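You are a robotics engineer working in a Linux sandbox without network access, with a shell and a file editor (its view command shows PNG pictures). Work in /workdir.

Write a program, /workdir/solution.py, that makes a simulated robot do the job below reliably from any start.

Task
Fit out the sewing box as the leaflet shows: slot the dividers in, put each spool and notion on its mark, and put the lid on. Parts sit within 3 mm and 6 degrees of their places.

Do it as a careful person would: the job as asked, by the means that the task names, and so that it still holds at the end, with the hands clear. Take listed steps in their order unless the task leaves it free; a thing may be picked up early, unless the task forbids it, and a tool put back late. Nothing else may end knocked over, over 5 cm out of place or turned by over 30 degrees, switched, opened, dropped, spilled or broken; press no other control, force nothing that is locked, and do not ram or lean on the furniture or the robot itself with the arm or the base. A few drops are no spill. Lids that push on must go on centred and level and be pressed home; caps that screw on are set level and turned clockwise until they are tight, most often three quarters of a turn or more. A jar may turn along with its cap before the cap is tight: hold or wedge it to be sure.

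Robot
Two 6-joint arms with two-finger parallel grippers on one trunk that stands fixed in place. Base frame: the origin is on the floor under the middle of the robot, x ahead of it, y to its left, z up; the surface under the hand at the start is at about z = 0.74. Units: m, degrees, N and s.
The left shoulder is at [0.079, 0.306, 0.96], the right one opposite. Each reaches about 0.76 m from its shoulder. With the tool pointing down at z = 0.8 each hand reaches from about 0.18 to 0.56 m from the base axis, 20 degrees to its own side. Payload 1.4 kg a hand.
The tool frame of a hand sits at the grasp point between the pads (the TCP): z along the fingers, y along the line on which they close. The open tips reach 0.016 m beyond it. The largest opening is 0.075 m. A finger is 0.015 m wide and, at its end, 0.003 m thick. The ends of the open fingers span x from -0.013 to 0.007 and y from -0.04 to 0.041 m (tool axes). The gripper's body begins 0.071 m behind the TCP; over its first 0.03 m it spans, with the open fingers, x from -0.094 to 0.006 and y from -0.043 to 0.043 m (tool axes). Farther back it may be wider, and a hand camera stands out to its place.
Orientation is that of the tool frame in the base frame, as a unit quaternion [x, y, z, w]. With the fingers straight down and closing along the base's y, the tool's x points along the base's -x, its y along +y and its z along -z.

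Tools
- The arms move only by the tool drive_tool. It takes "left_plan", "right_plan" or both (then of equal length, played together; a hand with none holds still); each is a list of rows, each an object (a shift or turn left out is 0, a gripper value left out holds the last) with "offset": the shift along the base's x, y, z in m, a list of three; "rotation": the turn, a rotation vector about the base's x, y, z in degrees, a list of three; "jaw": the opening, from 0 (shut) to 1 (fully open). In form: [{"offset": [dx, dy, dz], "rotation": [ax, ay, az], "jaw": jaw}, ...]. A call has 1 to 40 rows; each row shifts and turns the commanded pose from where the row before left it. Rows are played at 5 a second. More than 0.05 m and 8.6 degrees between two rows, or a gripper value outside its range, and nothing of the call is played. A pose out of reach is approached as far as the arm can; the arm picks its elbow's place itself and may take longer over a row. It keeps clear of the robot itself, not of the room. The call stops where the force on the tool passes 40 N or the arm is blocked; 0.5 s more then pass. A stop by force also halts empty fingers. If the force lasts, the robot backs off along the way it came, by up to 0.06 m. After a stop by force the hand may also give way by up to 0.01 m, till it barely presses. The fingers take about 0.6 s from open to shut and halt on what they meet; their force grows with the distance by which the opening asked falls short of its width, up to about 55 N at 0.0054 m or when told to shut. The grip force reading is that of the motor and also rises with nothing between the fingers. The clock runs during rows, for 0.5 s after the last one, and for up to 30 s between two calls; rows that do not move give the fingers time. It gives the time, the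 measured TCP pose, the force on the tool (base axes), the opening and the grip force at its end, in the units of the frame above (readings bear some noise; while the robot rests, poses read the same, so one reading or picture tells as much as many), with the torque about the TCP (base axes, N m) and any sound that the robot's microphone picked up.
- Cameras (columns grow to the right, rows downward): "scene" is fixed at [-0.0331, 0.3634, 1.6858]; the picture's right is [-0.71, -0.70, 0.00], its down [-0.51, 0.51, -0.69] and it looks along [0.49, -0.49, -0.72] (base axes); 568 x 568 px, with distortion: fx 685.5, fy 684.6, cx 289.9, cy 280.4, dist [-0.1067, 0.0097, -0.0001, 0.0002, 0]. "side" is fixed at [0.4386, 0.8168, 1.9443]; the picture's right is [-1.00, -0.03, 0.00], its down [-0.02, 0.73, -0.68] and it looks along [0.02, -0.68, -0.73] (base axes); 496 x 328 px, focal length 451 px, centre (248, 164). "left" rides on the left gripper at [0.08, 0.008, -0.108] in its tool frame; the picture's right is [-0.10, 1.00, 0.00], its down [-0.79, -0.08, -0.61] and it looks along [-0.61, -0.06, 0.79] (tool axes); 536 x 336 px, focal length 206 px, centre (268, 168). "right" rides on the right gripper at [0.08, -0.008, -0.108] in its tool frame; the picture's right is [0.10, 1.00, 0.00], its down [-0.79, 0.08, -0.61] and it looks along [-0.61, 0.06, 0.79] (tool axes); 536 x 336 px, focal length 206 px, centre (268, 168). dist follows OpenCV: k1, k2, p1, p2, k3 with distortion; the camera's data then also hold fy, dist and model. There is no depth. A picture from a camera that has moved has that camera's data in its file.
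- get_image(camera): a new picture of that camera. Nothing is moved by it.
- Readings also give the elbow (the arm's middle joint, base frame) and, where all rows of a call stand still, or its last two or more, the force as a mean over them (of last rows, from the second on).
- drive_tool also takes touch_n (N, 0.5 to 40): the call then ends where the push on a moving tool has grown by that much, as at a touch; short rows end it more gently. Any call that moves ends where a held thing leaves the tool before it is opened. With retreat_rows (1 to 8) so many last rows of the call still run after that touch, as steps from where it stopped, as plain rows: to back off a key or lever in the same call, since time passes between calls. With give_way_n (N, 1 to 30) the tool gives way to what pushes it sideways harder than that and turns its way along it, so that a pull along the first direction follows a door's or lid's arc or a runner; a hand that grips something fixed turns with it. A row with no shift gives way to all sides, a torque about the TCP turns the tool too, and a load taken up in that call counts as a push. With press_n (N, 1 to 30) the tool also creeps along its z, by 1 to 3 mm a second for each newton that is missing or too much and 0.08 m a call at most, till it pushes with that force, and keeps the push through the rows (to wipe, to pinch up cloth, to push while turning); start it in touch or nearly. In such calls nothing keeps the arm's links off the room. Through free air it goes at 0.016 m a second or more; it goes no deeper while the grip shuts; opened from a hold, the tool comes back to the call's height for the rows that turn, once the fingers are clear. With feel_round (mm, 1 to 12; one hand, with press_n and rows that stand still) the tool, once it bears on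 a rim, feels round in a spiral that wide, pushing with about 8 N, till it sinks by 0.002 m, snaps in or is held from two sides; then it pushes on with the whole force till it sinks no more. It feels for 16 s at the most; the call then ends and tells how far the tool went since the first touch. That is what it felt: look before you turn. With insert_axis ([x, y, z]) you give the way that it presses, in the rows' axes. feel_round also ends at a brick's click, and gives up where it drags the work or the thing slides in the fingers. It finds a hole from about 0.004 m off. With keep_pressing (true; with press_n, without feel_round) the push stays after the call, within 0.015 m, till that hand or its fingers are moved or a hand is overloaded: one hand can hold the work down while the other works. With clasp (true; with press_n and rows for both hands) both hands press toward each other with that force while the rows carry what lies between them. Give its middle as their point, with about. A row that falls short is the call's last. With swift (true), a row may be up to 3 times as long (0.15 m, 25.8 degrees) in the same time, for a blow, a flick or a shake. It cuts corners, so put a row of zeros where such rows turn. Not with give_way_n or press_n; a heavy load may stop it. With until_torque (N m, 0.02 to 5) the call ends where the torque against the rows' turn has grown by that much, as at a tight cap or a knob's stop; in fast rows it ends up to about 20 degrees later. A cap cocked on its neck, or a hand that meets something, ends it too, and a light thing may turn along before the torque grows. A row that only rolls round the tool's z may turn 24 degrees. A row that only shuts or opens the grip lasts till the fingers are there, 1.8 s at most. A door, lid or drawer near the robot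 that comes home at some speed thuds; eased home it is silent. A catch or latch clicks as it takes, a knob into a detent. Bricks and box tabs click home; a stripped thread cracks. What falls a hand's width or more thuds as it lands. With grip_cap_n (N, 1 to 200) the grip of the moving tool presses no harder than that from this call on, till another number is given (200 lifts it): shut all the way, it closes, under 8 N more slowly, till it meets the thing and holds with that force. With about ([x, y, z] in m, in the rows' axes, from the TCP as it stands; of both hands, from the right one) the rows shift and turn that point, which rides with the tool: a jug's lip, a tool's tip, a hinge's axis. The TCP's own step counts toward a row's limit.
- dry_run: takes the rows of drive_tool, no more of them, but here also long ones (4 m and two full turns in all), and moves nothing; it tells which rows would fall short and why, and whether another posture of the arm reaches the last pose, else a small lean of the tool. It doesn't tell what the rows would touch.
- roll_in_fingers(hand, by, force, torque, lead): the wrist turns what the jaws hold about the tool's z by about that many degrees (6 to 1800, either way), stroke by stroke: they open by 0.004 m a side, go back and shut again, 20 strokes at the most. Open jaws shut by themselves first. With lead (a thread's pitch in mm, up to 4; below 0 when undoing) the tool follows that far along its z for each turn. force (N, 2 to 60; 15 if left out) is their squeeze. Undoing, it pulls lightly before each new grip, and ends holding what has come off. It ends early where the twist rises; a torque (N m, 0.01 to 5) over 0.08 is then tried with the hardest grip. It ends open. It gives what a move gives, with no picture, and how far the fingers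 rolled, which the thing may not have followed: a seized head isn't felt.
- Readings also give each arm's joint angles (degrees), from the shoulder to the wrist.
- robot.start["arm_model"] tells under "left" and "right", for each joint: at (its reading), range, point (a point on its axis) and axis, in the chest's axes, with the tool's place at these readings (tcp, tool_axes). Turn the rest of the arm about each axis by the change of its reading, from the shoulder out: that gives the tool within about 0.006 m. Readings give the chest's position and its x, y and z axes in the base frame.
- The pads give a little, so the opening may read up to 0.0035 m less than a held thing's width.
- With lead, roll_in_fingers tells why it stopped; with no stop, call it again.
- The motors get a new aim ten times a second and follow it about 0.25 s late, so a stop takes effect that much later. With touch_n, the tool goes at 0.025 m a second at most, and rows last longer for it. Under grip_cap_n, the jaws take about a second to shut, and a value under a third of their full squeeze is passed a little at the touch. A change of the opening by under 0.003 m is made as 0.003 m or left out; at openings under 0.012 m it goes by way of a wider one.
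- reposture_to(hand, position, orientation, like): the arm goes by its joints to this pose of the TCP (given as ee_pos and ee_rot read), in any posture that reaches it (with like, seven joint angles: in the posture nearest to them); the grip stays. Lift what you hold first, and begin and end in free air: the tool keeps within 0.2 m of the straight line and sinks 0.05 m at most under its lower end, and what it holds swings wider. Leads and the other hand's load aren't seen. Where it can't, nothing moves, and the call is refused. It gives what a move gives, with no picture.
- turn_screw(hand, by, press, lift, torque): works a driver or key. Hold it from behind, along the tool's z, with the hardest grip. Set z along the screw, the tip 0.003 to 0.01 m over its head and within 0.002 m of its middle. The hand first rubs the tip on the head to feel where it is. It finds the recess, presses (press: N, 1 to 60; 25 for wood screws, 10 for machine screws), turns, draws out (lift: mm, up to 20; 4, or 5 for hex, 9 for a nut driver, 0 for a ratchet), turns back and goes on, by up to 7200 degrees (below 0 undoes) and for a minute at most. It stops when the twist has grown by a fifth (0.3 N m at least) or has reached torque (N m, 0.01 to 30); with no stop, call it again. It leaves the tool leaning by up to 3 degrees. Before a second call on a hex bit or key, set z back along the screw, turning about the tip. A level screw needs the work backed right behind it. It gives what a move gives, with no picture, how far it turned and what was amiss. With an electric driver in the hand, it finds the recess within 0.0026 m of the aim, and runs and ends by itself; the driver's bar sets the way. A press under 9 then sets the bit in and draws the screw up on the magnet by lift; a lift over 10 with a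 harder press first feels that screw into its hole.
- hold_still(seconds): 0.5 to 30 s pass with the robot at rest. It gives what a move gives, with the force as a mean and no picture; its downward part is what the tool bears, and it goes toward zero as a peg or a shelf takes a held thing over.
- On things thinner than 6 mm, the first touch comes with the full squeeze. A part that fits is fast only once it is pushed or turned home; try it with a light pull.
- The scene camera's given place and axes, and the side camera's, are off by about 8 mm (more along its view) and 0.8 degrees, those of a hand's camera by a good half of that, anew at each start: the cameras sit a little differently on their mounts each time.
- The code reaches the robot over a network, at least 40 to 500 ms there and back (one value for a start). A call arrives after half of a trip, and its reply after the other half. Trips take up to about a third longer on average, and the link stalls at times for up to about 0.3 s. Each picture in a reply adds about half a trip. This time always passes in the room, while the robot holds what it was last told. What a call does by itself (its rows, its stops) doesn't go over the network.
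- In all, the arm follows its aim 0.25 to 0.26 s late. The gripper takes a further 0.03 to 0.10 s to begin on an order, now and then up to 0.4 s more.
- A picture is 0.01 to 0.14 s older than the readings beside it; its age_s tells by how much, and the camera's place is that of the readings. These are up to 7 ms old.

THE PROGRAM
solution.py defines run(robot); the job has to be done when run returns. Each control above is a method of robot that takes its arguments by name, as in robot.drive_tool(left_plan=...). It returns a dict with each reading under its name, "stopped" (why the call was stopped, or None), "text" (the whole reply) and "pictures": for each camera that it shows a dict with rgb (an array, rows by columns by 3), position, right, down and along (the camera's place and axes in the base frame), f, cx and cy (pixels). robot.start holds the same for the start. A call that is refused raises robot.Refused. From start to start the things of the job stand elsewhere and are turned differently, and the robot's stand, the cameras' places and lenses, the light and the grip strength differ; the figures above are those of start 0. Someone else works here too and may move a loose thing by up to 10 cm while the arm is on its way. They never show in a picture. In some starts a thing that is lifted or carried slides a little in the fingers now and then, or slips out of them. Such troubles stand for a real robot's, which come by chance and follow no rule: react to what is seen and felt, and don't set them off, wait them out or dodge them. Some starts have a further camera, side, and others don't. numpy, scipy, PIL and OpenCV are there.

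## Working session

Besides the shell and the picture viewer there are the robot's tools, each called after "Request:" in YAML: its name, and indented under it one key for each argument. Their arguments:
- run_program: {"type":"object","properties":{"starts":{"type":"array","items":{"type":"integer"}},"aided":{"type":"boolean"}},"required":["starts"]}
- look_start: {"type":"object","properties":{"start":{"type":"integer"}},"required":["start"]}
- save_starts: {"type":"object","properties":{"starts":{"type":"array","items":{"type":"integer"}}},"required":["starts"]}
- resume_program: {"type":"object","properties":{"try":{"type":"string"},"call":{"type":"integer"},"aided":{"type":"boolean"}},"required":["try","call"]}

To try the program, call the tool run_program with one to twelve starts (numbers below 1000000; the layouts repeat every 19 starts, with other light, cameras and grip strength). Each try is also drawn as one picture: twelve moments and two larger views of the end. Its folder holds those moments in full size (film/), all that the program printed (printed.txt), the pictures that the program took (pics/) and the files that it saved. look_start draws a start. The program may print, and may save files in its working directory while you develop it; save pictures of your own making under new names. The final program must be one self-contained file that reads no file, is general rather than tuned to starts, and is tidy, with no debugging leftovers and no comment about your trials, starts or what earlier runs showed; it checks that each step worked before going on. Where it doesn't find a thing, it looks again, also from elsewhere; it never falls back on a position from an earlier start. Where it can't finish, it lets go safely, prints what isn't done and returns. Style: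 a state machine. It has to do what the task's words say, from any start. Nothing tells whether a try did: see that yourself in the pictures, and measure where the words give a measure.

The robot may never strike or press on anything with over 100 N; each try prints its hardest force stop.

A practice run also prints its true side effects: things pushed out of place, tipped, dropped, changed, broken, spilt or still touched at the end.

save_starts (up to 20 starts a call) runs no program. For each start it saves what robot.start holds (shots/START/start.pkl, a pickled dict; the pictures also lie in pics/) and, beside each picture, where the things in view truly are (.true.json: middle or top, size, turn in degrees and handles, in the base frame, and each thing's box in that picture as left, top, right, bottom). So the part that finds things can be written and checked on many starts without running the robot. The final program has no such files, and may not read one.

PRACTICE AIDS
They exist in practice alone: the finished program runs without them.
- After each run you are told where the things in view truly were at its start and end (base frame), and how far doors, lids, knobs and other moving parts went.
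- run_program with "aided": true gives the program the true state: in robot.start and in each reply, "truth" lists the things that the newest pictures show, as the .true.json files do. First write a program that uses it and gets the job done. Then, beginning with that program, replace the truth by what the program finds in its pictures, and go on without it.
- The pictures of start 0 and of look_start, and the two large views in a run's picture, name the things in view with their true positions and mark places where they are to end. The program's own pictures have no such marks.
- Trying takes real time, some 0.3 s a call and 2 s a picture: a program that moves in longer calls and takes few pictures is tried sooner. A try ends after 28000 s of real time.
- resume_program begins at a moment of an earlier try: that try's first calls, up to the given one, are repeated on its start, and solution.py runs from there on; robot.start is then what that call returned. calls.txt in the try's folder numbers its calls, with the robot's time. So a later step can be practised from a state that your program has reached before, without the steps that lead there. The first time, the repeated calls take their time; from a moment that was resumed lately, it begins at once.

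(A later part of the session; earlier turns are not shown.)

```bash
cd /workdir; ls runs | tail -5; ls runs/*029* 2>/dev/null | head -20; cat brief.py; cat src/s7_plan.py
```

```text
029_start204
029_start206
029_start207
029_start208
029_start209
runs/029_start201:
calls.txt
draw.pkl
film
film.png
log.txt
pics
printed.txt
rec.pkl
solution.py

runs/029_start204:
calls.txt
draw.pkl
film
film.png
log.txt
pics
printed.txt
rec.pkl
import sys,re
# one line per move; clean moves are only counted
for run in sys.argv[1:]:
    print('==',run); cur=''; clean=0
    short=dict(APPROACH='A',GRASP='G',CARRY='C',SET_DOWN='S',LINE_UP='u',INSERT='I',EASE_IN='E',LOWER='L',RELEASE='R',CHECK='k',PRESS='P',DROPPED='DROP',SEARCH='SEARCH',REVIEW='REVIEW',FINISH='FINISH',SURVEY='V')
    rows=[]
    for l in open(f'runs/{run}/log.txt'):
        m=re.match(r'\[(\d+) t=(\d+)\] (\w+) ?(.*)',l)
        if m:
            if m[3]=='CHOOSE':
                rows.append(cur); cur=f'{m[1]:>4} '
            elif m[3]=='APPROACH': cur+=m[4]+': A'
            else: cur+=short.get(m[3],'('+m[3]+')')
        elif l.startswith('   !!'):
            if 'stops so far' not in l[:25] and 'touch' not in l: cur+=('!' if '!!' in cur else ' !!'+l[5:150].strip()+' ')
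        elif l.startswith('     follow'): cur+='f'
        elif l.startswith('     relocate'): cur+='<'+l[14:].strip()+'>'
        elif l.startswith('   misfit'): cur+=' '+re.sub(r' +',' ',l[l.index('['):l.index('deg')].strip()) if 'REVIEW' not in cur else ''
        elif l.startswith('   pressed'): cur+=re.sub(r' +',' ',l[10:60].strip())
        elif 'Error' in l: cur+=l.strip()
    rows.append(cur); name=lambda r:r[5:].split(':')[0]; out=[]
    for k,r in enumerate(rows):
        m=re.fullmatch(r' *\d+ [a-z ]+: AGf?C(SRk|uIE?Lf?Rk( \[[^\]]*\] [\d.]+)?)',r)
        if m and (m[1]=='SRk' or k+1==len(rows) or name(rows[k+1])!=name(r)): out.append(name(r).replace('short ','')[:5].strip()+('~' if m[1]=='SRk' else '')+'E'*('IE' in r))
        else: out.append('\n'+r.strip()+'\n')
    print(re.sub(r'\n\s*\n','\n',' '.join(out)).strip())
# ---------------------------------------------------------------- planning

# A way to hold a thing: the tool's pose in its frame, the width between the pads, a cost.
Grip = namedtuple('Grip', 'pose width cost')
# A thing's place in the box, how far above it the thing begins to enter, how
# exactly (x, y) it must then be lined up, and the grip force it can take.
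Seat = namedtuple('Seat', 'pose mouth tolerance force')
# One move of a thing: `goals` are poses with costs, in the box's frame for a final move.
Move = namedtuple('Move', 'thing arm grip opening goals final')
# What is kept free beyond the models of the fingertips, the knuckles, the hand and its camera.
SPARES, GROUND_SPARES = (0, 0, 3, 3, 8, 6), (-2.5, -2.5, 3, 3, 4, 4)
GUARD_OPENING = 10.0
UPRIGHT_GRIP = tool_pose((26, 0, 30), 0, 8 * DEG)
MEETING_PLACE = (460, 0, CLEAR_HEIGHT + 10)


def grips_at(place, heading, width, tilts, depths=(6,), cost=0.0):
    """Grips round a point of a thing, which lies `depths` beyond the TCP."""
    return [Grip(tool_pose(place, heading * DEG, tilt * DEG) @ frame((0, 0, -depth)), width,
                 cost + (min(abs(tilt - 8), abs(abs(tilt) - 90)) / 45) ** 2 + (depth - 6) / 12)
            for tilt in tilts for depth in depths]


def spins(count):
    return [frame(turn=turn) for turn in turns(count)]


class Planner:
    """Chooses which hand moves a thing, with which grip, and where to."""

    def __init__(self, scene):
        self.scene, self.arms = scene, scene.rig.arms
        self.stations = []
        self.failures = []
        long, first, second = scene.dividers
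        self.seats = {
            long: Seat(flat(0, 0, FLOOR), 27.5, (1.0, 0.6), 200),
            first: Seat(flat(-CROSS_X, 0, FLOOR, np.pi / 2), 27.5, (1.0, 0.6), 200),
            second: Seat(flat(CROSS_X, 0, FLOOR, np.pi / 2), 27.5, (1.0, 0.6), 200),
            **{thing: Seat(flat(PEG_X[colour], ROW_Y, FLOOR), 30, (0.8, 0.8), 25)
               for colour, thing in scene.spools.items()},
            scene.needles: Seat(flat(NEEDLES_X, ROW_Y, FLOOR), 19.5, (0.8, 0.8), 20),
            scene.thimble: Seat(flat(THIMBLE_X, ROW_Y, FLOOR), 20, (1.0, 1.0), 15),
            scene.tin: Seat(flat(71.3, -33.5, FLOOR), 28, (2.0, 2.0), 20),
            scene.tape: Seat(flat(0, -33.5, FLOOR), 28, (2.0, 2.0), 20),
            scene.cushion: Seat(flat(-71.3, -33.5, FLOOR), 28, (2.0, 2.0), 15),
            scene.lid: Seat(flat(0, 0, SHOULDER), LIP - SHOULDER, (0.7, 0.7), 200)}
        # Height and diameter at which the round things are held.
        self.waists = {**dict.fromkeys(scene.spools.values(), (37, 28.8)),
                       scene.needles: (38, 16.4), scene.thimble: (14.5, 16), scene.tin: (35, 39),
                       scene.tape: (14, 38), scene.cushion: (23, 46)}

    # -- grips and poses

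    def grips(self, thing):
        """The ways to hold a thing that stands, up to its symmetry."""
        scene, tilts = self.scene, (8, 18, 28, 36, 44)
        if thing is scene.box:
            walls = [((109 * s, y, 23), 90 * t, abs(y) / 60 + 0.3)
                     for s in (-1, 1) for t in (-1, 1) for y in (-40, -28, 28, 40)]
            walls += [((x, 69 * s, 23), 90 + 90 * t, abs(x) / 60)
                      for s in (-1, 1) for t in (-1, 1) for x in (-65, 0, 65)]
            return [grip for place, heading, cost in walls
                    for grip in grips_at(place, heading, 8, tilts, cost=cost)]
        if thing is scene.lid:
            return [grip for heading in range(0, 180, 15)
                    for grip in grips_at((0, 0, 50), heading, 23.4, (0, *tilts, 51, 57))]
        if thing in scene.dividers:
            return [grip for x in (-55, -42, -34, -26, -15, 0, 26, 34) if abs(x) < thing.solid.high[0] - 15
                    for grip in grips_at((x, 0, 24), 0, 4, tilts, cost=(x / 60) ** 2)]
        height, width = self.waists[thing]
        return grips_at((0, 0, height), 0, width, (0, 10, 20, 30, 40), (6, 10))

    def righting_grips(self, thing):
        """Slanted grips, with which a round thing can be taken lying and put down standing."""
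        height, width = self.waists[thing]
        return grips_at((0, 0, height), 0, width, (-40, -50, -45), (6, 10, 13))

    def edge_grips(self, thing, tilts=(8, 18, 28, 36, 44)):
        """Grips across a lying divider, toward its ends, with the fingertips down on the ground."""
        face = frame(thing.solid.middle, about(0, -np.pi / 2))
        return [grip._replace(pose=face @ grip.pose)
                for x in (-85, -65, -54, -42, 42, 54, 65, 85) if abs(x) < thing.solid.high[0] - 8
                for heading in (0, 180) for tilt in tilts
                for grip in grips_at((x, 0, 7 * np.sin(tilt * DEG) - 2.7), heading, 28, [tilt], [16],
                                     abs(x) / 100 - 1.2)]

    def symmetries(self, thing):
        return spins(24 if thing in self.scene.small else 1 if thing is self.scene.box else 2)

    def reversible(self, thing):
        return thing is self.scene.tape or thing in self.scene.spools.values()

    def sources(self, thing):
        """The poses that the thing may be taken to have, in its own frame."""
        if thing not in self.scene.small:
            return self.symmetries(thing)
        ends = [np.eye(4)] + [frame((0, 0, thing.solid.high[2]), about(0, np.pi))] * self.reversible(thing)
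        level = [end @ flat(0, 0, 0, np.arctan2(*(thing.pose() @ end)[2, 1::-1])) for end in ends]
        return [pose @ spin for pose in level for spin in spins(24)]

    def lean(self, thing):
        lean = lean_of(thing.pose())
        return min(lean, np.pi - lean) if self.reversible(thing) else lean

    # -- what is in the way

    def clearance(self, arm, tool, width, obstacles, most=6.0):
        """The least gap between the hand and anything near it."""
        for k, (solid, pose) in enumerate(arm.gripper(tool, width)):
            points = carry(pose, solid.points)
            most = min(most, (points[:, 2] - self.scene.ground(points)).min() - GROUND_SPARES[k])
            for other, place in obstacles:
                if most > 0:
                    most = gap_between(solid, pose, other, place, most + SPARES[k]) - SPARES[k]
        return most

    def obstacles(self, without=()):
        return [(TRUNK, np.eye(4))] + [(thing.solid, thing.pose()) for thing in self.scene.known()[1:]
                                      if thing not in without]

    def mistrust(self, arm, tool):
        """A cost for tool poses like those at which something has gone wrong."""
        return sum(arm is other and not differ(tool, pose, 20, 13) for other, pose in self.failures)

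    def best_pose(self, arm, options, grip, load, widths, obstacles, limit=np.inf):
        """The cheapest of (pose of the thing, cost): its cost, number and the jaws' width."""
        ranked = []
        for number, (pose, cost) in enumerate(options):
            tool = pose @ grip
            if tool[2, 2] < -0.6 and cost < limit:
                cost += arm.strain(tool) / 2 + self.mistrust(arm, tool)
                cost += max(0, 3 - TRUNK.distance(carry(tool, HAND_ENDS)).min() / 8)
                if cost < limit:
                    ranked.append((cost + arm.strain(lifted(tool, load)) / 2, number, tool))
        best = (limit, None, None)
        for cost, number, tool in sorted(ranked, key=lambda entry: entry[0]):
            for width, extra in zip(widths, (0, 0, 2)):
                if cost + extra < best[0]:
                    gap = self.clearance(arm, tool, width, obstacles)
                    total = cost + extra + 3 * (1 - gap / 6) ** 2 if gap > 0.7 else np.inf
                    best = (total, number, width) if total < best[0] else best
        return best

    def in_base(self, goals, final):
        base = self.scene.box.pose() if final else np.eye(4)
        return [(base @ pose, cost) for pose, cost in goals]

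    def sequel(self, divider, arm, pose):
        """How awkward the next grip will be on a divider that an arm has brought to a pose."""
        if pose[2, 3] > CLEAR_HEIGHT:
            taker = self.scene.rig.other(arm)
            strains = [taker.strain(pose @ spin @ UPRIGHT_GRIP) for spin in spins(2)]
            return min(strains) if pose[1, 2] * taker.side > 0 else np.inf
        if lean_of(pose) < 45 * DEG:
            return min(arm.strain(pose @ UPRIGHT_GRIP), 3)
        # Whoever hands it over must have its top edge on the side of the other arm.
        tools = [pose @ spin @ grip.pose for spin in spins(2) for grip in self.edge_grips(divider, [18])[:2]]
        return min([giver.strain(tool) for tool in tools for giver in self.arms
                    if tool[2, 2] < 0 and tool[:3, 1] @ pose[:3, 2] * giver.side < 0] + [6])

    def transfer(self, thing, grips, goals, final=False, ignore=()):
        """The cost of the best Move of a thing to one of some goals, and the Move or None."""
        sources = self.sources(thing)
        starts = [(thing.pose() @ pose, 0.0) for pose in sources]
        around, ahead = self.obstacles(ignore), self.obstacles((thing, *ignore))
        ends = dict.fromkeys(self.arms, goals)
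        if thing in self.scene.dividers and not final:
            ends = {arm: [(pose, cost + self.sequel(thing, arm, pose)) for pose, cost in goals]
                    for arm in self.arms}
        limit, best = np.inf, None
        for grip, arm in itertools.product(sorted(grips, key=lambda grip: grip.cost), self.arms):
            load = carry(inverse(grip.pose), thing.solid.points[::3])
            widths = [min(grip.width + extra, FULL_OPEN) for extra in (16, 9, 5)]
            first, source, opening = self.best_pose(arm, starts, grip.pose, load, widths, around,
                                                    limit - grip.cost)
            if source is not None:
                second, goal, _ = self.best_pose(arm, self.in_base(ends[arm], final), grip.pose, load,
                                                 [grip.width + 5], ahead, limit - grip.cost - first)
                if goal is not None:
                    limit = grip.cost + first + second
                    best = Move(thing, arm, grip._replace(pose=sources[source] @ grip.pose), opening,
                                [(pose @ inverse(sources[source]), cost) for pose, cost in ends[arm]], final)
        LOG('   plan', thing.name, 'final' if final else 'spot', '%.2f' % limit, best and (best.arm.name, best.opening, best.grip.pose[:3, 3], round(np.arccos(-best.grip.pose[2, 2]) / DEG)))  # DEV
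        return limit, best

    def goal_for(self, move):
        """The goal that is still free and suits the way the thing sits in the hand, or None."""
        thing, grip = move.thing, inverse(move.thing.local)
        load = carry(thing.local, thing.solid.points[::3])
        goals = [goal for goal in move.goals if move.final or self.is_free(thing, goal[0])]
        _, number, _ = self.best_pose(move.arm, self.in_base(goals, move.final), grip, load,
                                      [move.grip.width + 3], self.obstacles([thing]))
        return None if number is None else goals[number][0]

    def regrip(self, thing, arm):
        """The Move to its seat for a divider that this or the other hand holds, or None."""
        giver, limit, best = thing.holder, np.inf, None
        around, opening = self.obstacles([thing]), GUARD_OPENING if giver is arm else 20
        hand = [] if giver is arm else giver.gripper(giver.pose(), giver.width + 10)
        for grip, spin in itertools.product(self.grips(thing), spins(2)):
            grip = grip._replace(pose=spin @ grip.pose)
            if giver is not arm or grip.pose[1, 1] * thing.local[1, 1] > 0:
                load = carry(inverse(grip.pose), thing.solid.points[::3])
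                here = self.best_pose(arm, [(thing.pose(), 0.0)], grip.pose, load,
                                      [opening], around + hand)[0]
                there = self.best_pose(arm, self.in_base(self.seat_goals(thing), True), grip.pose, load,
                                       [GUARD_OPENING], around)[0]
                cost = grip.cost + here + (there if giver is arm else min(there, 6))
                if cost < limit:
                    limit, best = cost, Move(thing, arm, grip, opening, self.seat_goals(thing), True)
        LOG('   plan regrip', '%.2f' % limit, best and (best.grip.pose[:3, 3], round(np.arccos(-best.grip.pose[2, 2]) / DEG)))  # DEV
        return best

    # -- free places

    def is_level(self, solid, pose, margin=10):
        points = carry(pose, solid.points[::3])
        points = np.vstack([points + (x, y, 0) for x in (-margin, margin) for y in (-margin, margin)])
        return np.ptp(self.scene.ground(points, False)) < 2 and points[:, 0].min() > 185

    def room(self, thing, pose, most=50.0):
        """The gap between a thing at a pose and the others."""
        for other in self.scene.known()[1:]:
            if other is not thing:
                solid = BOX_SPACE if other is self.scene.box else other.solid
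                most = gap_between(thing.solid, pose, solid, other.pose(), most)
        return most

    def is_free(self, thing, pose, least=5.0):
        """Whether a thing has room at a pose, outside the places that are kept for the box."""
        return self.room(thing, pose, least) >= least and (thing is self.scene.box or all(
            gap_between(thing.solid, pose, BOX_SPACE, station, least) >= least for station in self.stations))

    def spots(self, thing, orientations, handy=320, count=6, off_board=0.0):
        """Free resting poses at a handy distance from a shoulder, with costs.

        `orientations` gives the ones that are wanted at a place.
        """
        goals, taken = [], []
        places = np.mgrid[225:530:20, -560:370:20].reshape(2, -1).T
        reach = np.min([np.linalg.norm(places - arm.shoulder[:2], axis=1) for arm in self.arms], 0)
        costs = (np.linalg.norm(places - thing.centre()[:2], axis=1) / 400
                 + np.maximum(abs(reach - handy) - 50, 0) / 80
                 + off_board * (self.scene.ground(np.c_[places, 0 * reach], False) == TABLE))
        for least, extra in ((40, 0), (22, 1)):
            for place, cost in sorted(zip(places, costs), key=lambda entry: entry[1]):
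                if len(taken) == count or cost > 2.5:
                    break
                if all(np.linalg.norm(place - other) > 55 for other in taken):
                    poses = [self.scene.rested(thing.solid, place, turn) for turn in orientations(place)]
                    free = [pose for pose in poses
                            if self.is_level(thing.solid, pose) and self.is_free(thing, pose, least)]
                    taken += [place] * bool(free)
                    goals += [(pose, cost + extra) for pose in free]
        return goals

    def standing_spots(self, thing):
        if thing not in self.scene.small:
            # Pale wood shows best on the green board.
            return self.spots(thing, lambda place: turns(12), 350, 9, 0.7 * (thing in self.scene.dividers))
        return [(pose @ spin, cost) for pose, cost in self.spots(thing, lambda place: turns(1))
                for spin in spins(12)]

    def lying_spots(self, thing):
        """Poses lying with the top toward a shoulder, from which the thing can be stood up."""
        def orientations(place):
            x, y = min((arm.shoulder[:2] - place for arm in self.arms), key=np.linalg.norm)
            return [about(2, np.arctan2(y, x) + yaw * DEG) @ about(1, np.pi / 2) @ about(2, np.pi)
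                    for yaw in (-25, 0, 25)]

        grip, goals = self.righting_grips(thing)[-1], []
        for pose, cost in self.spots(thing, orientations, 410, 10):
            cost = min(self.best_pose(arm, [(pose, cost)], grip.pose, None, [grip.width + 16],
                                      self.obstacles([thing]))[0] for arm in self.arms)
            goals += [(pose @ spin, cost) for spin in spins(2) if cost < np.inf]
        return goals

    def flat_spots(self, divider):
        poses = [turn @ about(0, np.pi / 2) @ spin for turn in turns(12) for spin in turns(2)]
        return self.spots(divider, lambda place: poses, 400, 12, 1.0)

    def meeting_poses(self, _):
        """Poses in the air in which a divider's top edge leans toward one of the arms."""
        return [(frame(MEETING_PLACE, about(0, roll * DEG)) @ spin, 0.0)
                for roll in (-45, 45) for spin in spins(18)]

    def spare_spots(self, thing):
        lying = self.lying_spots(thing) if thing in self.scene.small else []
        lying += self.flat_spots(thing) if thing in self.scene.dividers else []
        return self.standing_spots(thing) + [(pose, cost + 2) for pose, cost in lying]

    # -- routes

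    def routes(self, thing, final):
        """Kinds of moves for a thing: (extra cost, grips, function that gives the goals, final)."""
        if thing in self.scene.dividers and self.lean(thing) > 45 * DEG:
            return ([(0, self.edge_grips(thing), self.meeting_poses, False)] * final
                    + [(3, self.edge_grips(thing), self.flat_spots, False)])
        if thing in self.scene.small and self.lean(thing) > 45 * DEG:
            middle, length = thing.solid.middle, thing.solid.high[2]
            across = grips_at(middle, 0, self.waists[thing][1], (90, -90, 70, -70, 135, -135),
                              (6, 10, 12))
            endwise = [Grip(frame(middle, about(1, np.pi / 2) @ about(2, turn))
                            @ frame((0, 0, -depth)), length, 0.6 + depth / 20)
                       for turn in (-np.pi / 2, np.pi / 2) for depth in (6, 11)]
            return [(0, self.righting_grips(thing), self.standing_spots, False),
                    (2.5, across + endwise, self.lying_spots, False)]
        return ([(0, self.grips(thing), self.seat_goals, True)] * final
                + [(2.5, self.grips(thing), self.standing_spots, False)])

    def seat_goals(self, thing):
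        return [(self.seats[thing].pose @ spin, 0.0) for spin in self.symmetries(thing)]

    def step_for(self, thing, final, ignore=()):
        """The next move that brings a thing toward its seat, or just out of the way."""
        limit, best = np.inf, None
        for extra, grips, goals, into_box in self.routes(thing, final):
            if limit > extra + 0.5:
                cost, move = self.transfer(thing, grips, goals(thing), into_box, ignore)
                if cost + extra < limit:
                    limit, best = cost + extra, move
        return best

    def in_station(self, pose):
        return [thing for thing in (*self.scene.small, self.scene.lid, *self.scene.dividers)
                if thing.local is not None and thing.holder is None
                and gap_between(BOX_SPACE, pose, thing.solid, thing.pose()) < 18]

    def best_station(self, candidates):
        """The level one of (pose, cost) that has the least to clear away, in a list."""
        ranked = [(cost + len(self.in_station(pose)), k) for k, (pose, cost) in enumerate(candidates)
                  if self.is_level(BOX_SPACE, pose, 9)]
        return [candidates[k][0] for _, k in sorted(ranked)[:1]]

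    def work_station(self):
        """Where the box can stand within reach of both hands."""
        return self.best_station([(flat(x, y, TABLE, np.pi / 2), abs(x - 330) / 60 + (y / 50) ** 2)
                                  for x in range(300, 355, 5) for y in range(-60, 61, 15)])

    def halfway_station(self):
        """Where the box can be put down nearer, to be taken with another grip."""
        pose, rack = self.scene.box.pose(), self.scene.rack
        poses = [(shifted(pose, (-x, y, 0)), abs(x - 90) / 25 + abs(y) / 40)
                 for x in range(30, 131, 10) for y in (-40, -20, 0, 20, 40)]
        return self.best_station([(pose, cost) for pose, cost in poses if rack.local is None
                                  or gap_between(BOX_SPACE, pose, FULL_RACK, rack.pose()) > 12])

    def box_is_handy(self):
        pose = self.scene.box.pose()
        return (288 < pose[0, 3] < 375 and abs(pose[1, 3]) < 100 and lean_of(pose) < 1.5 * DEG
                and abs(pose[0, 0]) < 0.6)

    def box_move(self, ignore=()):
        """The box's move to the work station or, if that is awkward, to a nearer place."""
        box, limit, best = self.scene.box, np.inf, None
        for extra, station in zip((0, 1), self.stations):
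            goals = [(pose, abs(yaw_of(inverse(pose) @ box.pose())) / 3)
                     for pose in (station @ spin for spin in spins(2))]
            cost, move = self.transfer(box, self.grips(box), goals, ignore=ignore)
            if cost + extra < limit:
                limit, best = cost + extra, move
            if limit < 2.5:
                break
        return limit, best

    def move_for(self, thing):
        """The next move for a thing: its own, or that of something in its way."""
        scene = self.scene
        self.stations = self.work_station() if thing is scene.box else []
        if thing is scene.box:
            blocking = [other for station in self.stations for other in self.in_station(station)]
            if self.box_move(blocking)[0] > 2.5:
                self.stations += self.halfway_station()
            for station in self.stations:
                for other in self.in_station(station):
                    if move := self.step_for(other, False):
                        return move

        def plan(ignore=()):
            return self.box_move(ignore)[1] if thing is scene.box else self.step_for(thing, True, ignore)

        if move := plan():
            return move
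        loose = sorted((other for other in scene.small if other is not thing
                        and other.local is not None and other.holder is None),
                       key=lambda other: np.linalg.norm(other.centre() - thing.centre()))
        for others in [[other] for other in loose[:4]] + [loose[:3]]:
            if plan(others):
                for other in others:
                    if move := self.step_for(other, False):
                        return move
        return None

    def pressing_pose(self, arm, lid):
        """The pose in which the shut fingers stand upright on the lid's knob."""
        top = carry(lid.pose(), LID.high[2] * UP) + 16 * UP
        poses = [(tool_pose(top, heading * DEG), 0.0) for heading in range(-90, 91, 15)]
        _, number, _ = self.best_pose(arm, poses, np.eye(4), None, [0], self.obstacles([lid]))
        return None if number is None else poses[number][0]

    def viewpoint(self, arm, goal, worker, tool):
        """A pose from which an idle hand's camera sees a long thing at its goal from the side."""
        target, ranked = goal[:3, 3] + 20 * UP, []
        for x, y, heading, tilt in itertools.product(range(250, 551, 30), range(40, 281, 30),
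                                                     range(-150, 151, 15), (15, 30, 45)):
            pose = lifted(tool_pose((x, target[1] + y * arm.side, TABLE), heading * DEG, tilt * DEG))
            camera = pose @ arm.mount
            right, down, ahead = carry(inverse(camera), target)
            if ahead > 0 and abs(right) < 0.8 * ahead and -0.55 < down / ahead < 0.05:
                sight = camera[:3, 3] - target
                endwise = max(abs(unit(sight[:2]) @ goal[:2, 0]) - 0.6, 0)
                ranked.append((np.linalg.norm(sight) / 200 + 4 * endwise + unit(sight)[2]
                               + down / ahead + arm.strain(pose), pose))
        now = worker.gripper(worker.pose(), 40)
        then = worker.gripper(tool, 40) + now
        if worker.held is not None:
            now.append((worker.held.solid, worker.held.pose()))
        for cost, pose in sorted(ranked, key=lambda entry: entry[0]):
            if cost < np.inf and self.clearance(arm, pose, FULL_OPEN, then, 55) >= 55 \
                    and self.clearance(arm, pose, FULL_OPEN, [(TRUNK, np.eye(4))], 20) >= 20:
                way = Rig.route(arm, pose, ROW_SHIFT) or []
                if way and all(self.clearance(arm, step, FULL_OPEN, now, 35) >= 35 for step in way[::2]):
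                    return pose
        return None
```

```bash
cd /workdir; cat src/s6_scene.py; cat src/s5_robot.py
```

```text
# ------------------------------------------------------------------- scene

WORKPLACE = np.array([[170.0, -700.0], [730.0, 410.0]])
NARROW, WIDE = (8, 5, 3, 2), (20, 14, 10, 7, 5, 3, 2)
# The ways in which a thing may have shifted, as deviations of its place and of its turn.
LOOSE_SHIFTS = [((6, 6, 0.1), (0.1, 0.1, 6)), ((6, 6, 3), (4, 4, 6))]
HELD_SHIFTS = [((8, 0.2, 8), 0.1), ((6, 0.2, 6), (0.5, 8, 0.5))]


def turns(count, tip=0.0, span=360):
    """Orientations tipped about y and then turned evenly about the vertical."""
    return [about(2, k * span / count * DEG) @ about(1, tip * DEG) for k in range(count)]


class Scene:
    """The things of the job, and the ways to find them and to keep track of them."""

    def __init__(self, rig, belief):
        self.rig, self.belief = rig, belief
        stands, topples = turns(1), turns(16, 90) + turns(1, 180)
        flats = [turn @ about(0, np.pi / 2) for turn in turns(36)]
        self.board = Thing('board', BOARD, belief)
        self.box = Thing('box', BOX, belief, 'liner walnut', turns(36), 0.56, 4.0)
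        self.lid = Thing('lid', LID, belief, 'patch walnut', turns(18, span=180))
        self.rack = Thing('rack', RACK, belief, 'beech', turns(36))
        slats = {'long': LONG_DIVIDER, 'first short': SHORT_DIVIDER, 'second short': SHORT_DIVIDER}
        self.dividers = [Thing(name + ' divider', solid, belief, 'beech', flats + turns(18, span=180), 0.4)
                         for name, solid in slats.items()]
        for divider, (_, y) in zip(self.dividers, RACK_ROWS):
            divider.local, divider.holder = frame((0, y, 4)), self.rack
            belief.reset(divider.slot, spread((3, 1, 0.5), (1.5, 0.5, 1)))
        self.spools = {colour: Thing(colour + ' spool', spool(colour), belief, colour,
                                     stands + turns(8, 90, 180)) for colour in PEG_X}
        self.needles = Thing('needle case', NEEDLE_CASE, belief, 'purple', stands + topples)
        self.thimble = Thing('thimble', THIMBLE, belief, 'brass', stands + topples)
        self.tin = Thing('pin tin', TIN, belief, 'green', stands + topples)
        self.tape = Thing('measuring tape', TAPE, belief, 'tape', stands + turns(8, 90, 180))
        self.cushion = Thing('pincushion', CUSHION, belief, 'red', stands + topples, 0.3)
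        self.small = [self.cushion, self.tin, self.tape, *self.spools.values(), self.needles,
                      self.thimble]
        self.all = [self.board, self.box, self.lid, self.rack, *self.dividers, *self.small]
        self.fingers = [(arm, k) for arm in rig.arms for k in (0, 1)]

    def known(self):
        return [thing for thing in self.all if thing.local is not None
                and (not isinstance(thing.holder, Thing) or thing.holder.local is not None)]

    def ground(self, points, with_box=True):
        """Height of the table, the board, the rack or the box's floor under each point."""
        heights = np.full(len(points), TABLE)
        for thing, level in [(self.board, 8), (self.rack, 13)] + [(self.box, FLOOR)] * with_box:
            if thing.local is not None and thing.holder is None:
                inside = (abs(carry(inverse(thing.local), points)[:, :2]) < thing.solid.high[:2]).all(1)
                heights[inside] = np.maximum(heights[inside], thing.local[2, 3] + level)
        return heights

    def rested(self, solid, place, turn):
        """The pose of a solid that is let down with its middle over a place."""
        pose = frame((*place[:2], TABLE), turn) @ frame(-solid.middle)
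        points = carry(pose, solid.points)
        return shifted(pose, UP * (self.ground(points) - points[:, 2]).max())

    def edge_near(self, place, reach):
        """The outward direction of the board's edge, if it is within reach of a place."""
        local = carry(inverse(self.board.local), np.r_[place[:2], TABLE])[:2]
        beyond = abs(local) - BOARD.high[:2]
        axis = beyond.argmax()
        if abs(beyond[axis]) < reach:
            return self.board.local[:3, axis] * np.sign(local[axis])
        return None

    def find_board(self, views):
        """Calibrate both arms on the board's edges; gives the share of them that was found."""
        green = []
        for view in views:
            pixels = view.grid(4)
            tones = tone(view.rgb[pixels[:, 1], pixels[:, 0]])
            pixels = pixels[(tones[:, 1] < -0.2) & (tones[:, 2] < -0.05) & (tones[:, 2] > tones[:, 1])]
            green.append(view.on_level(pixels[view.rays(pixels)[:, 2] < -0.6], TABLE + 8))
        green = np.vstack(green)
        if len(green) < 100:
            return 0.0
        middle = np.percentile(green[:, 0], 3) + BOARD.high[0], np.percentile(green[:, 1], [0.5, 99.5]).mean()
        self.board.put(flat(*middle, TABLE), (30, 40, 0.1), (0.02, 0.02, 2))
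        return fit(self.belief, views, [self.board], [self.board, *self.fingers],
                   (60, 45, 30, 20, 12, 7, 4, 2), (0.8, 0.2))[self.board][1]

    def hints(self, thing, views, count=4):
        """The places where the pictures show most of a thing's colour unexplained, at any height."""
        cells = np.mgrid[WORKPLACE[0, 0]:WORKPLACE[1, 0]:5, WORKPLACE[0, 1]:WORKPLACE[1, 1]:5]
        paints = np.array([PAINTS.index(paint) for paint in thing.paints.split()])[:, None, None]
        layers = []
        for height in (46, 34, 10, 22) if thing in self.small else (22,):
            points = np.dstack([*cells, np.full_like(cells[0], TABLE + height)])
            votes, voters = 0, 0.5
            for view in views:
                gain, seen = view.gain(points, (TONE_UP[paints] + TONE_SIDE[paints]) / 2, paints, 15)
                votes, voters = votes + np.maximum(gain.max(0) - 0.5, 0), voters + seen
            layers.append(cv2.GaussianBlur(votes / voters, (0, 0), thing.solid.radius / 15,
                                           borderType=cv2.BORDER_CONSTANT))
        votes, places = np.max(layers, 0), []
        while len(places) < count and votes.max() > 0.015:
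            places.append(points[np.unravel_index(votes.argmax(), votes.shape)])
            LOG.fine('   hint', thing.name, places[-1][:2], '%.3f' % votes.max())  # DEV
            votes[np.linalg.norm(points - places[-1], axis=2) < thing.solid.radius + 15] = 0
        return places

    def sweep(self, solid, pose, views, span, steps):
        """Slide a pose over a grid; gives the best gain, its share per point, and the pose."""
        shifts = np.mgrid[-steps:steps + 1, -steps:steps + 1, 0:1].reshape(3, -1).T * span / max(steps, 1)
        total, count = 0, 10
        for view in views:
            points, tones, paints = view.template(solid, pose, 9 if steps > 3 else 18)
            gain, seen = view.gain(points + shifts[:, None], tones, paints, 10)
            total, count = total + gain.sum(1), count + seen.sum(1)
        best = total.argmax()
        return total[best], total[best] / count[best], shifted(pose, shifts[best])

    def guesses(self, thing, place, views):
        """The likeliest resting poses of a thing near a place."""
        solid, rests = thing.solid, list(thing.rests)
        outward = self.edge_near(place, solid.radius + 5)
        if thing in self.small and outward is not None:
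            rests += [rotation(np.cross(UP, outward) * lean * DEG) for lean in (13, 22)]
        span = 8 + 0.4 * solid.radius
        found = sorted((self.sweep(solid, self.rested(solid, place, turn), views, span, 6)
                        for turn in rests), key=lambda guess: -guess[0])
        poses = []
        for total, _, pose in found:
            if total > 0.6 * found[0][0] > 0 and len(poses) < 4 and all(
                    np.linalg.norm(rotvec(pose[:3, :3].T @ other[:3, :3])) > 35 * DEG for other in poses):
                poses.append(pose)
        return [max((self.sweep(solid, self.rested(solid, carry(pose, solid.middle),
                                                   about(2, yaw * DEG) @ pose[:3, :3]), views, span / 5, 3)
                     for yaw in (-6, -3, 0, 3, 6)), key=lambda guess: guess[0])[2] for pose in poses]

    def settle(self, thing, pose):
        """Start a thing's estimate from a pose in which it should be at rest."""
        points = carry(pose, thing.solid.points)
        points = np.vstack([points + (x, y, 0) for x in (-4, 4) for y in (-4, 4)])
        level = np.ptp(self.ground(points, thing is not self.box)) < 2
        if thing in self.small:
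            doubt = ((4, 4, 0.4), (1, 1, 10)) if level else ((4, 4, 2), (6, 6, 10))
        elif thing in self.dividers:
            doubt = ((4, 4, 0.5), (1, 1, 5)) if level else ((4, 4, 1.5), (4, 4, 5))
        else:
            doubt = ((4, 4, 0.2), (0.2, 0.2, 5)) if level else ((4, 4, 2), (2.5, 2.5, 5))
        thing.put(pose, *doubt)

    def trial(self, thing, pose, views):
        """How well a thing near a pose explains some pictures (0 if badly), and its pose then."""
        before = self.belief.snapshot()
        self.settle(thing, pose)
        count, share = fit(self.belief, [copy.copy(view) for view in views], self.known(), [thing],
                           (6, 4, 3, 2))[thing]
        pose = thing.local
        total, gain, _ = self.sweep(thing.solid, pose, views, 0, 0)
        LOG.fine('   ', thing.name, thing.centre(), '%.0f' % (yaw_of(pose) / DEG), '%.0f' % (lean_of(pose) / DEG), np.array([count, share, total, gain]))  # DEV
        self.belief.restore(before)
        fits = count > 8 and gain > 0 and share + 0.3 * min(gain, 1) > 0.75
        return total * share ** 2 / len(views) if fits else 0.0, pose

    def locate(self, thing, views):
        """Search pictures for a thing wherever its colour shows."""
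        thing.local = thing.holder = None
        for view in views:
            view.stage(self.known())
            view.balance()
        trials = []
        clues = [(carry(pose, thing.solid.middle), [pose]) for pose in thing.clues]
        for place, poses in clues + [(place, []) for place in self.hints(thing, views)]:
            near = [view for view in views if view.within(view.project(place[None]), 8)[0]]
            near = sorted(near, key=lambda view: np.linalg.norm(view.pose[:3, 3] - place))[:4]
            if near:
                trials += [(*self.trial(thing, pose, near), near)
                           for pose in poses + self.guesses(thing, place, near)]
        score, pose, near = max(trials, key=lambda trial: trial[0], default=(0, None, None))
        if score and thing in (self.box, self.rack):
            # These two look much the same when turned end for end.
            twin = self.trial(thing, pose @ flat(0, 0, 0, np.pi), near)
            pose = twin[1] if twin[0] > score else pose
        if score:
            self.settle(thing, pose)
        return score > 0

    def find_all(self, views):
        """Search pictures for all things."""
        for thing in (self.box, self.lid, self.rack, *self.small):
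            self.relocate(thing, views)
        return fit(self.belief, views, self.known(), self.known() + self.fingers, (5, 3, 2))

    def misfits(self, views, focus, reaches):
        """Fit all that is known to pictures; gives the things that do not show as they should."""
        known = self.known()
        quality = fit(self.belief, views, known, known + self.fingers, reaches)
        doubtful = [thing for thing in known[1:] if quality[thing][0] > 10
                    and quality[thing][1] < (thing.crisp if thing in focus else 0.28)]
        LOG('     look', [(t.name, int(quality[t][0]), round(float(quality[t][1]), 2)) for t in known if t in doubtful or t in focus])  # DEV
        return doubtful

    def rewind(self, snapshot, views):
        self.belief.restore(snapshot)
        for view in views:
            view.wobble = np.zeros(6)

    def look(self, arms, focus=()):
        """Take pictures and update what they show; things that seem to have gone are sought."""
        views = [self.rig.picture(arm) for arm in arms]
        before = self.belief.snapshot()
        doubtful = self.misfits(views, focus, NARROW)
        if len(doubtful) > 1:
            # Several things at once: the arms may have flexed instead.
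            self.rewind(before, views)
            for arm in arms:
                arm.forget_play(scale=6)
            if not self.misfits(views, focus, WIDE):
                return views
        if doubtful:
            self.rewind(before, views)
            still = [thing for thing in self.known()
                     if thing not in doubtful and thing.holder not in doubtful]
            fit(self.belief, views, still, still + self.fingers, NARROW)
            for thing in doubtful:
                if thing in self.known() and (thing in focus or thing.holder is None):
                    self.follow(thing, views, thing in focus)
        return views

    def presence(self, thing, views):
        """How well a thing's colours show where it is believed to be: in all, and per point."""
        for view in views:
            view.stage([other for other in self.known() if other is not thing])
        return self.sweep(thing.solid, thing.pose(), views, 0, 0)[:2]

    def follow(self, thing, views, close):
        """Try whether a thing has shifted a little or gone elsewhere, or only shows badly."""
        before = self.belief.snapshot()
        held = isinstance(thing.holder, Arm)
        total, gain = self.presence(thing, views)
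        least, best = thing.crisp + 0.14, None
        for doubt, reaches in itertools.product(HELD_SHIFTS if held else LOOSE_SHIFTS, (WIDE[2:], WIDE)):
            if least < 0.92:
                thing.loosen(*doubt)
                count, share = fit(self.belief, [copy.copy(view) for view in views], self.known(),
                                   [thing], reaches)[thing]
                LOG('     follow', thing.name, int(count), round(share, 2), np.array([gain, total, self.presence(thing, views)[0]]))  # DEV
                if count > 10 and share > least \
                        and self.presence(thing, views)[0] > total - 0.05 * abs(total):
                    least, best = share + 0.07, self.belief.snapshot()
                self.belief.restore(before)
        if best or held:
            self.belief.restore(best or before)
            return
        share = self.relocate(thing, views)
        if not close and share < 0.6:
            thing.local = None
        margin = 1.0 if share > thing.crisp + 0.2 else 1.3
        if gain > 0.3 and (thing.local is None or self.presence(thing, views)[0] < margin * total):
            self.belief.restore(before)
        LOG('     relocate', thing.name, round(share, 2), thing.local is not None and thing.centre())  # DEV

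    @staticmethod
    def lose(thing, clues):
        """Forget where a thing is, but for some poses near which it is worth seeking."""
        thing.clues, thing.local, thing.holder = clues, None, None

    def relocate(self, thing, views):
        """Seek a thing that is not where it was; gives the share of its edges that then shows."""
        solid = thing.solid
        if thing is self.rack:
            thing.solid = rack([row for row, divider in zip(RACK_ROWS, self.dividers)
                                if divider.holder is thing])
        found = self.locate(thing, views)
        thing.solid = solid
        if not found:
            return 0.0
        share = fit(self.belief, views, self.known(), [thing], (4, 3, 2))[thing][1]
        if thing in self.dividers and lean_of(thing.local) > 45 * DEG:
            self.read_notches(thing, views)
        return share

    def read_notches(self, divider, views):
        """Turn the estimate of a lying divider over if its notches show along the other edge."""
        places, height = ((-CROSS_X, CROSS_X), 21) if divider.solid is LONG_DIVIDER else ((0,), 7)
        strip = np.mgrid[-9:9:0.5, 0:1, height - 4:height + 5:2].reshape(3, -1).T
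        poses = divider.local, divider.local @ frame((0, 0, divider.solid.high[2]), about(0, np.pi))
        marks = np.zeros(2)
        for view, x in itertools.product(views, places):
            view.stage(self.known())
            colours = [view.colours(carry(pose, strip + (x, 0, 0)) + 2 * UP) for pose in poses]
            if all(colour is not None for colour in colours):
                profiles = np.log(np.reshape(colours, (2, -1, 5, 3)).mean(2) + 5)
                marks += abs(profiles - np.median(profiles, 1, keepdims=True)).max((1, 2))
        LOG('     notches', divider.name, 100 * marks)  # DEV
        if marks[1] > marks[0]:
            self.settle(divider, poses[1])


# ------------------------------------------------------------------ moving

ROW_SHIFT, ROW_TURN, ELBOW_ROWS = 35.0, 8.0, 10000
FULL_OPEN = 75.0
CLEAR_HEIGHT = TABLE + 75
# How far each joint trails its command once it slides.
FRICTION = np.array([0.16, 0.36, 0.14, 0.12, 0.26, 0.19]) * DEG


def eased(pose_at, speed=ROW_SHIFT):
    """Poses along a path over [0, 1], in the fewest rows that start and end gently."""
    turn = ROW_TURN * min(speed / 12, 1)
    for count in itertools.count(1):
        poses = [pose_at((1 - np.cos(np.pi * k / count)) / 2) for k in range(count + 1)]
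        if not any(differ(a, b, speed, turn) for a, b in zip(poses, poses[1:])):
            return poses[1:]


def lifted(tool, load=None):
    """The pose straight above, at which the hand and a load (points) clear everything."""
    points = HAND_CORNERS if load is None else np.vstack([HAND_CORNERS, load])
    x, _, z = carry(tool, points).T
    return raised(tool, max(0, (np.interp(x, (185, 215), (875, CLEAR_HEIGHT)) - z).max()))


def in_rows(arm, path):
    """A path with every step that is too long for one row divided.

    Near full stretch the arm strays from its readings unless the elbow turns slowly.
    """
    poses, rows = [arm.aim] + path, []
    bends = [solve_joints(arm.shoulder, pose) for pose in poses]
    for (a, b), ends in zip(itertools.pairwise(poses), itertools.pairwise(bends)):
        count = max(np.linalg.norm(b[:3, 3] - a[:3, 3]) / 45,
                    np.linalg.norm(rotvec(a[:3, :3].T @ b[:3, :3])) / (8.4 * DEG))
        if all(joints is not None for joints in ends):
            first, last = (max(joints[2] / DEG, 20) for joints in ends)
            count = max(count, ELBOW_ROWS * abs(first ** -1.5 - last ** -1.5))
        rows += [between(a, b, (k + 1) / (int(count) + 1)) for k in range(int(count) + 1)]
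    return rows


class Rig:
    """The robot: its two arms, their cameras and the plain ways to move them."""

    def __init__(self, robot, belief):
        self.robot = robot
        self.arms = [Arm(name, belief, robot.start) for name in ('left', 'right')]
        self.left, self.right = self.arms

    def other(self, arm):
        return self.left if arm is self.right else self.right

    def picture(self, arm):
        reply = self.robot.get_image(camera=arm.name)
        return View(reply['pictures'][arm.name], arm, self.arms)

    def play(self, paths, widths=None, rest=4, **options):
        """Drive arms through commanded poses and let them rest; false if stopped."""
        paths = {arm: in_rows(arm, path) for arm, path in paths.items()}
        length = max(map(len, paths.values())) + rest
        for first in range(0, length, 40):
            plans, aims = {}, {arm: arm.aim for arm in paths}
            for arm, path in paths.items():
                rows = plans[arm.name + '_plan'] = []
                for k in range(first, min(first + 40, length)):
                    last = aims[arm]
                    aims[arm] = pose = path[k] if k < len(path) else last
                    rows.append({'offset': ((pose[:3, 3] - last[:3, 3]) / 1000).tolist(),
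                                 'rotation': (rotvec(pose[:3, :3] @ last[:3, :3].T) / DEG).tolist()})
                if widths and arm in widths:
                    rows[0]['jaw'] = float(np.clip(widths[arm] / FULL_OPEN, 0, 1))
            try:
                reply = self.robot.drive_tool(**plans, **options)
            except self.robot.Refused:
                return False
            self.reply = reply  # DEV
            stopped = reply['stopped'] or 'out of reach' in reply['text']
            for arm in self.arms:
                arm.read(reply)
            for arm in paths:
                arm.aim = arm.pose_read(reply) if stopped else aims[arm]
            if stopped:
                return False
        return True

    def travel(self, goals, widths=None, speed=ROW_SHIFT):
        """Take arms up, over everything and down to true poses."""
        paths = {arm: self.route(arm, pose, speed) for arm, pose in goals.items()}
        for arm in goals:
            arm.sag = arm.sag * (arm.held is not None)
        return None not in paths.values() and self.play(paths, widths)

    @staticmethod
    def route(arm, pose, speed):
        load = None if arm.held is None else carry(arm.held.local, arm.held.solid.points)
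        here = arm.pose()
        ends = [arm.joints_for(p) for p in (lifted(here, load), lifted(pose, load), pose)]
        if any(joints is None for joints in ends[1:]):
            return None
        first, last, goal = ends
        first = arm.joints if first is None else first

        def over(share):
            joints = first + share * (last - first)
            true = arm.pose(joints)
            return raised(chain(arm.shoulder, joints)[0], lifted(true, load)[2, 3] - true[2, 3])

        goal = chain(arm.shoulder, goal)[0]
        return (eased(lambda s: between(arm.aim, over(0), s), speed / 1.5) + eased(over, speed)
                + eased(lambda s: between(over(1), goal, s), speed / 1.5))

    def glide(self, arm, poses):
        """Follow true poses closely, leading each joint by its friction and its sag."""
        path, last, lead = [], arm.joints, 0
        for pose in poses:
            joints = arm.joints_for(pose)
            if joints is None:
                return False
            lead, last = np.clip(lead + 1.5 * (joints - last), -FRICTION, FRICTION), joints
            path.append(chain(arm.shoulder, joints + lead + arm.sag)[0])
        if not self.play({arm: path}, rest=3):
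            return False
        arm.sag = arm.sag + 0.35 * np.clip(last - arm.joints, -DEG, DEG)
        return True

    def steer(self, arm, pose, speed=12.0):
        """Move straight to a true pose nearby."""
        start = arm.pose()
        return self.glide(arm, eased(lambda s: between(start, pose, s), speed))

    def relax(self, arm):
        """Stop pressing: bring the command back to where the tool is."""
        start, end = arm.aim, chain(arm.shoulder, arm.joints)[0]
        arm.sag = np.zeros(6)
        return self.play({arm: eased(lambda s: between(start, end, s), 12)}, rest=1)

    def jaws(self, arm, width, force=200):
        return self.play({arm: []}, {arm: width}, rest=4 if width else 6, grip_cap_n=force)

    def go_home(self, arm):
        if np.linalg.norm(arm.pose()[:3, 3] - arm.home[:3, 3]) > 40:
            self.travel({arm: arm.home})
```

```bash
cd /workdir; python3 brief.py 029_start204 029_start208; grep -n "APPROACH blue" runs/029_start208/log.txt; n=$(grep -n "APPROACH blue" runs/029_start208/log.txt | head -1 | cut -d: -f1); sed -n "$n,$((n+90))p" runs/029_start208/log.txt | grep -v "look" | cut -c1-170
```

```text
== 029_start204
V
18 pincushion: Affff<pincushion 0.73 [347.6 158.3 760.9]>
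 pink~ thimb~ pin t~ box~ box~ long 
165 first short divider: AGCSffff<pincushion 0.0 [347.9 157.4 760.7]>ffff(REGRIP)GCuILRk [ 0.3 0. -0.2] 0.2
209 second short divider: AGCS(REGRIP)GCuILRk [-0.5 -0. -0.1] 0.4
 yello pink 
324 blue spool: AGCuILuILuILuILuILuILCSRk
 blue teal needl thimb pin t measu pincu 
601 REVIEW
 lid 
653 FINISH
== 029_start208
V
 teal~ 
39 box: Affff<box 0.9 [614.6 -95.7 766. ]>
 measu~ box~ box~ long 
147 first short divider: AGCSf(REGRIP)GCuILRk [ 0.5 0.3 -0.1] 0.3
198 second short divider: AGCSf(REGRIP)GCuILRk [ 0.5 -0.2 -0.1] 0.2
 yello~ yello~ yello pink 
343 blue spool: AGCuILuILuILuILuILuILCSRk
417 blue spool: AGCuILuILuILuILuILRk [-0.1 -0.4 -0.2] 2.4
 teal needl thimb pin t measu pincu 
685 REVIEWffff<thimble 0.57 [270.8  59.5 757.3]>ffff
 lid 
730 FINISH
301:[343 t=745] APPROACH blue spool
377:[417 t=896] APPROACH blue spool
[343 t=745] APPROACH blue spool
[349 t=756] GRASP blue spool
   grasp miss [-0.7 -0.1  0.8]
   width 28.0 28.8 26.0
[354 t=765] CARRY blue spool
[355 t=772] LINE_UP blue spool
   seen [ 3.9  2.2 54.   3.9  2.2 54. ] [ 1.3  0.1 -0.2]
   centred [-0.7  0.6 33.9 -0.7  0.6 33.9]
   seen [ 0.3  0.5 32.8  0.3  0.5 32.8] [-0.1  0.3  0.2]
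[358 t=775] INSERT blue spool
   seen [ 0.4 -0.8 25.3  0.4 -0.8 25.3] [0.5 1.1 4.2]
[360 t=778] LOWER blue spool
[363 t=783] LINE_UP blue spool
   seen [ 1.   1.5 32.9  1.   1.5 32.9] [-0.5  0.1 -1.3]
   centred [ 0.8 -0.5 34.   0.8 -0.5 34. ]
   seen [ 0.9 -0.4 33.7  0.9 -0.4 33.7] [ 0.5  0.  -0.6]
[366 t=786] INSERT blue spool
   seen [ 0.2  1.6 24.7  0.2  1.6 24.7] [-0.1  1.   3.8]
[368 t=795] LOWER blue spool
[371 t=800] LINE_UP blue spool
   seen [ 0.7  0.4 32.9  0.7  0.4 32.9] [ 0.5 -0.1 -0.9]
[372 t=800] INSERT blue spool
   seen [ 1.6  2.7 24.4  1.6  2.7 24.4] [-0.4  1.8  2.1]
[374 t=809] LOWER blue spool
[377 t=815] LINE_UP blue spool
   seen [ 0.4  1.1 32.6  0.4  1.1 32.6] [ 0.1 -0.3 -0.7]
   centred [-0.2  0.2 35.3 -0.2  0.2 35.3]
   seen [ 0.  -1.1 35.1  0.  -1.1 35.1] [ 0.3  0.6 -0.6]
[382 t=820] INSERT blue spool
   seen [-0.   2.9 23.8 -0.   2.9 23.8] [-0.9  0.9  2. ]
[384 t=830] LOWER blue spool
[387 t=836] LINE_UP blue spool
   seen [ 0.5  1.2 32.8  0.5  1.2 32.8] [ 0.3  0.9 -0.2]
   centred [ 0.6 -0.  35.   0.6 -0.  35. ]
   seen [ 0.5 -0.4 35.3  0.5 -0.4 35.3] [ 0.4  0.3 -0.1]
[391 t=839] INSERT blue spool
   seen [ 0.6  2.6 23.8  0.6  2.6 23.8] [-0.7  1.7  2. ]
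[393 t=848] LOWER blue spool
[396 t=854] LINE_UP blue spool
   seen [ 1.5 -0.5 34.5  1.5 -0.5 34.5] [ 0.5 -0.9 -0.1]
   centred [-0.4 -0.4 34.2 -0.4 -0.4 34.2]
   seen [-0.4 -0.4 34.3 -0.4 -0.4 34.3] [-1.1 -0.1 -1. ]
[400 t=858] INSERT blue spool
   seen [ 0.3  2.7 23.5  0.3  2.7 23.5] [0.4 0.8 2.9]
[402 t=867] LOWER blue spool
[405 t=873] CARRY blue spool
[406 t=879] SET_DOWN blue spool
   set down [-0.2  0.1 -3.5 -0.2  0.1 -3.5] [0.4 0.1 2.7] 1.2
[412 t=888] RELEASE blue spool
[416 t=896] CHECK blue spool
[417 t=896] CHOOSE 
   plan blue spool final 0.04 ('left', 44.8, array([-1. ,  0. , 42.9]), 10)
[417 t=896] APPROACH blue spool
[423 t=905] GRASP blue spool
   grasp miss [-0.5  0.1 -0.6]
   width 28.0 28.8 21.3
[429 t=917] CARRY blue spool
[430 t=923] LINE_UP blue spool
   seen [ 0.6  4.2 53.9  0.6  4.2 53.9] [ 0.2 -0.2  1. ]
   centred [ 0.   0.  35.3  0.   0.  35.3]
   seen [ 0.6  0.6 34.1  0.6  0.6 34.1] [ 0.6 -0.3  0. ]
```

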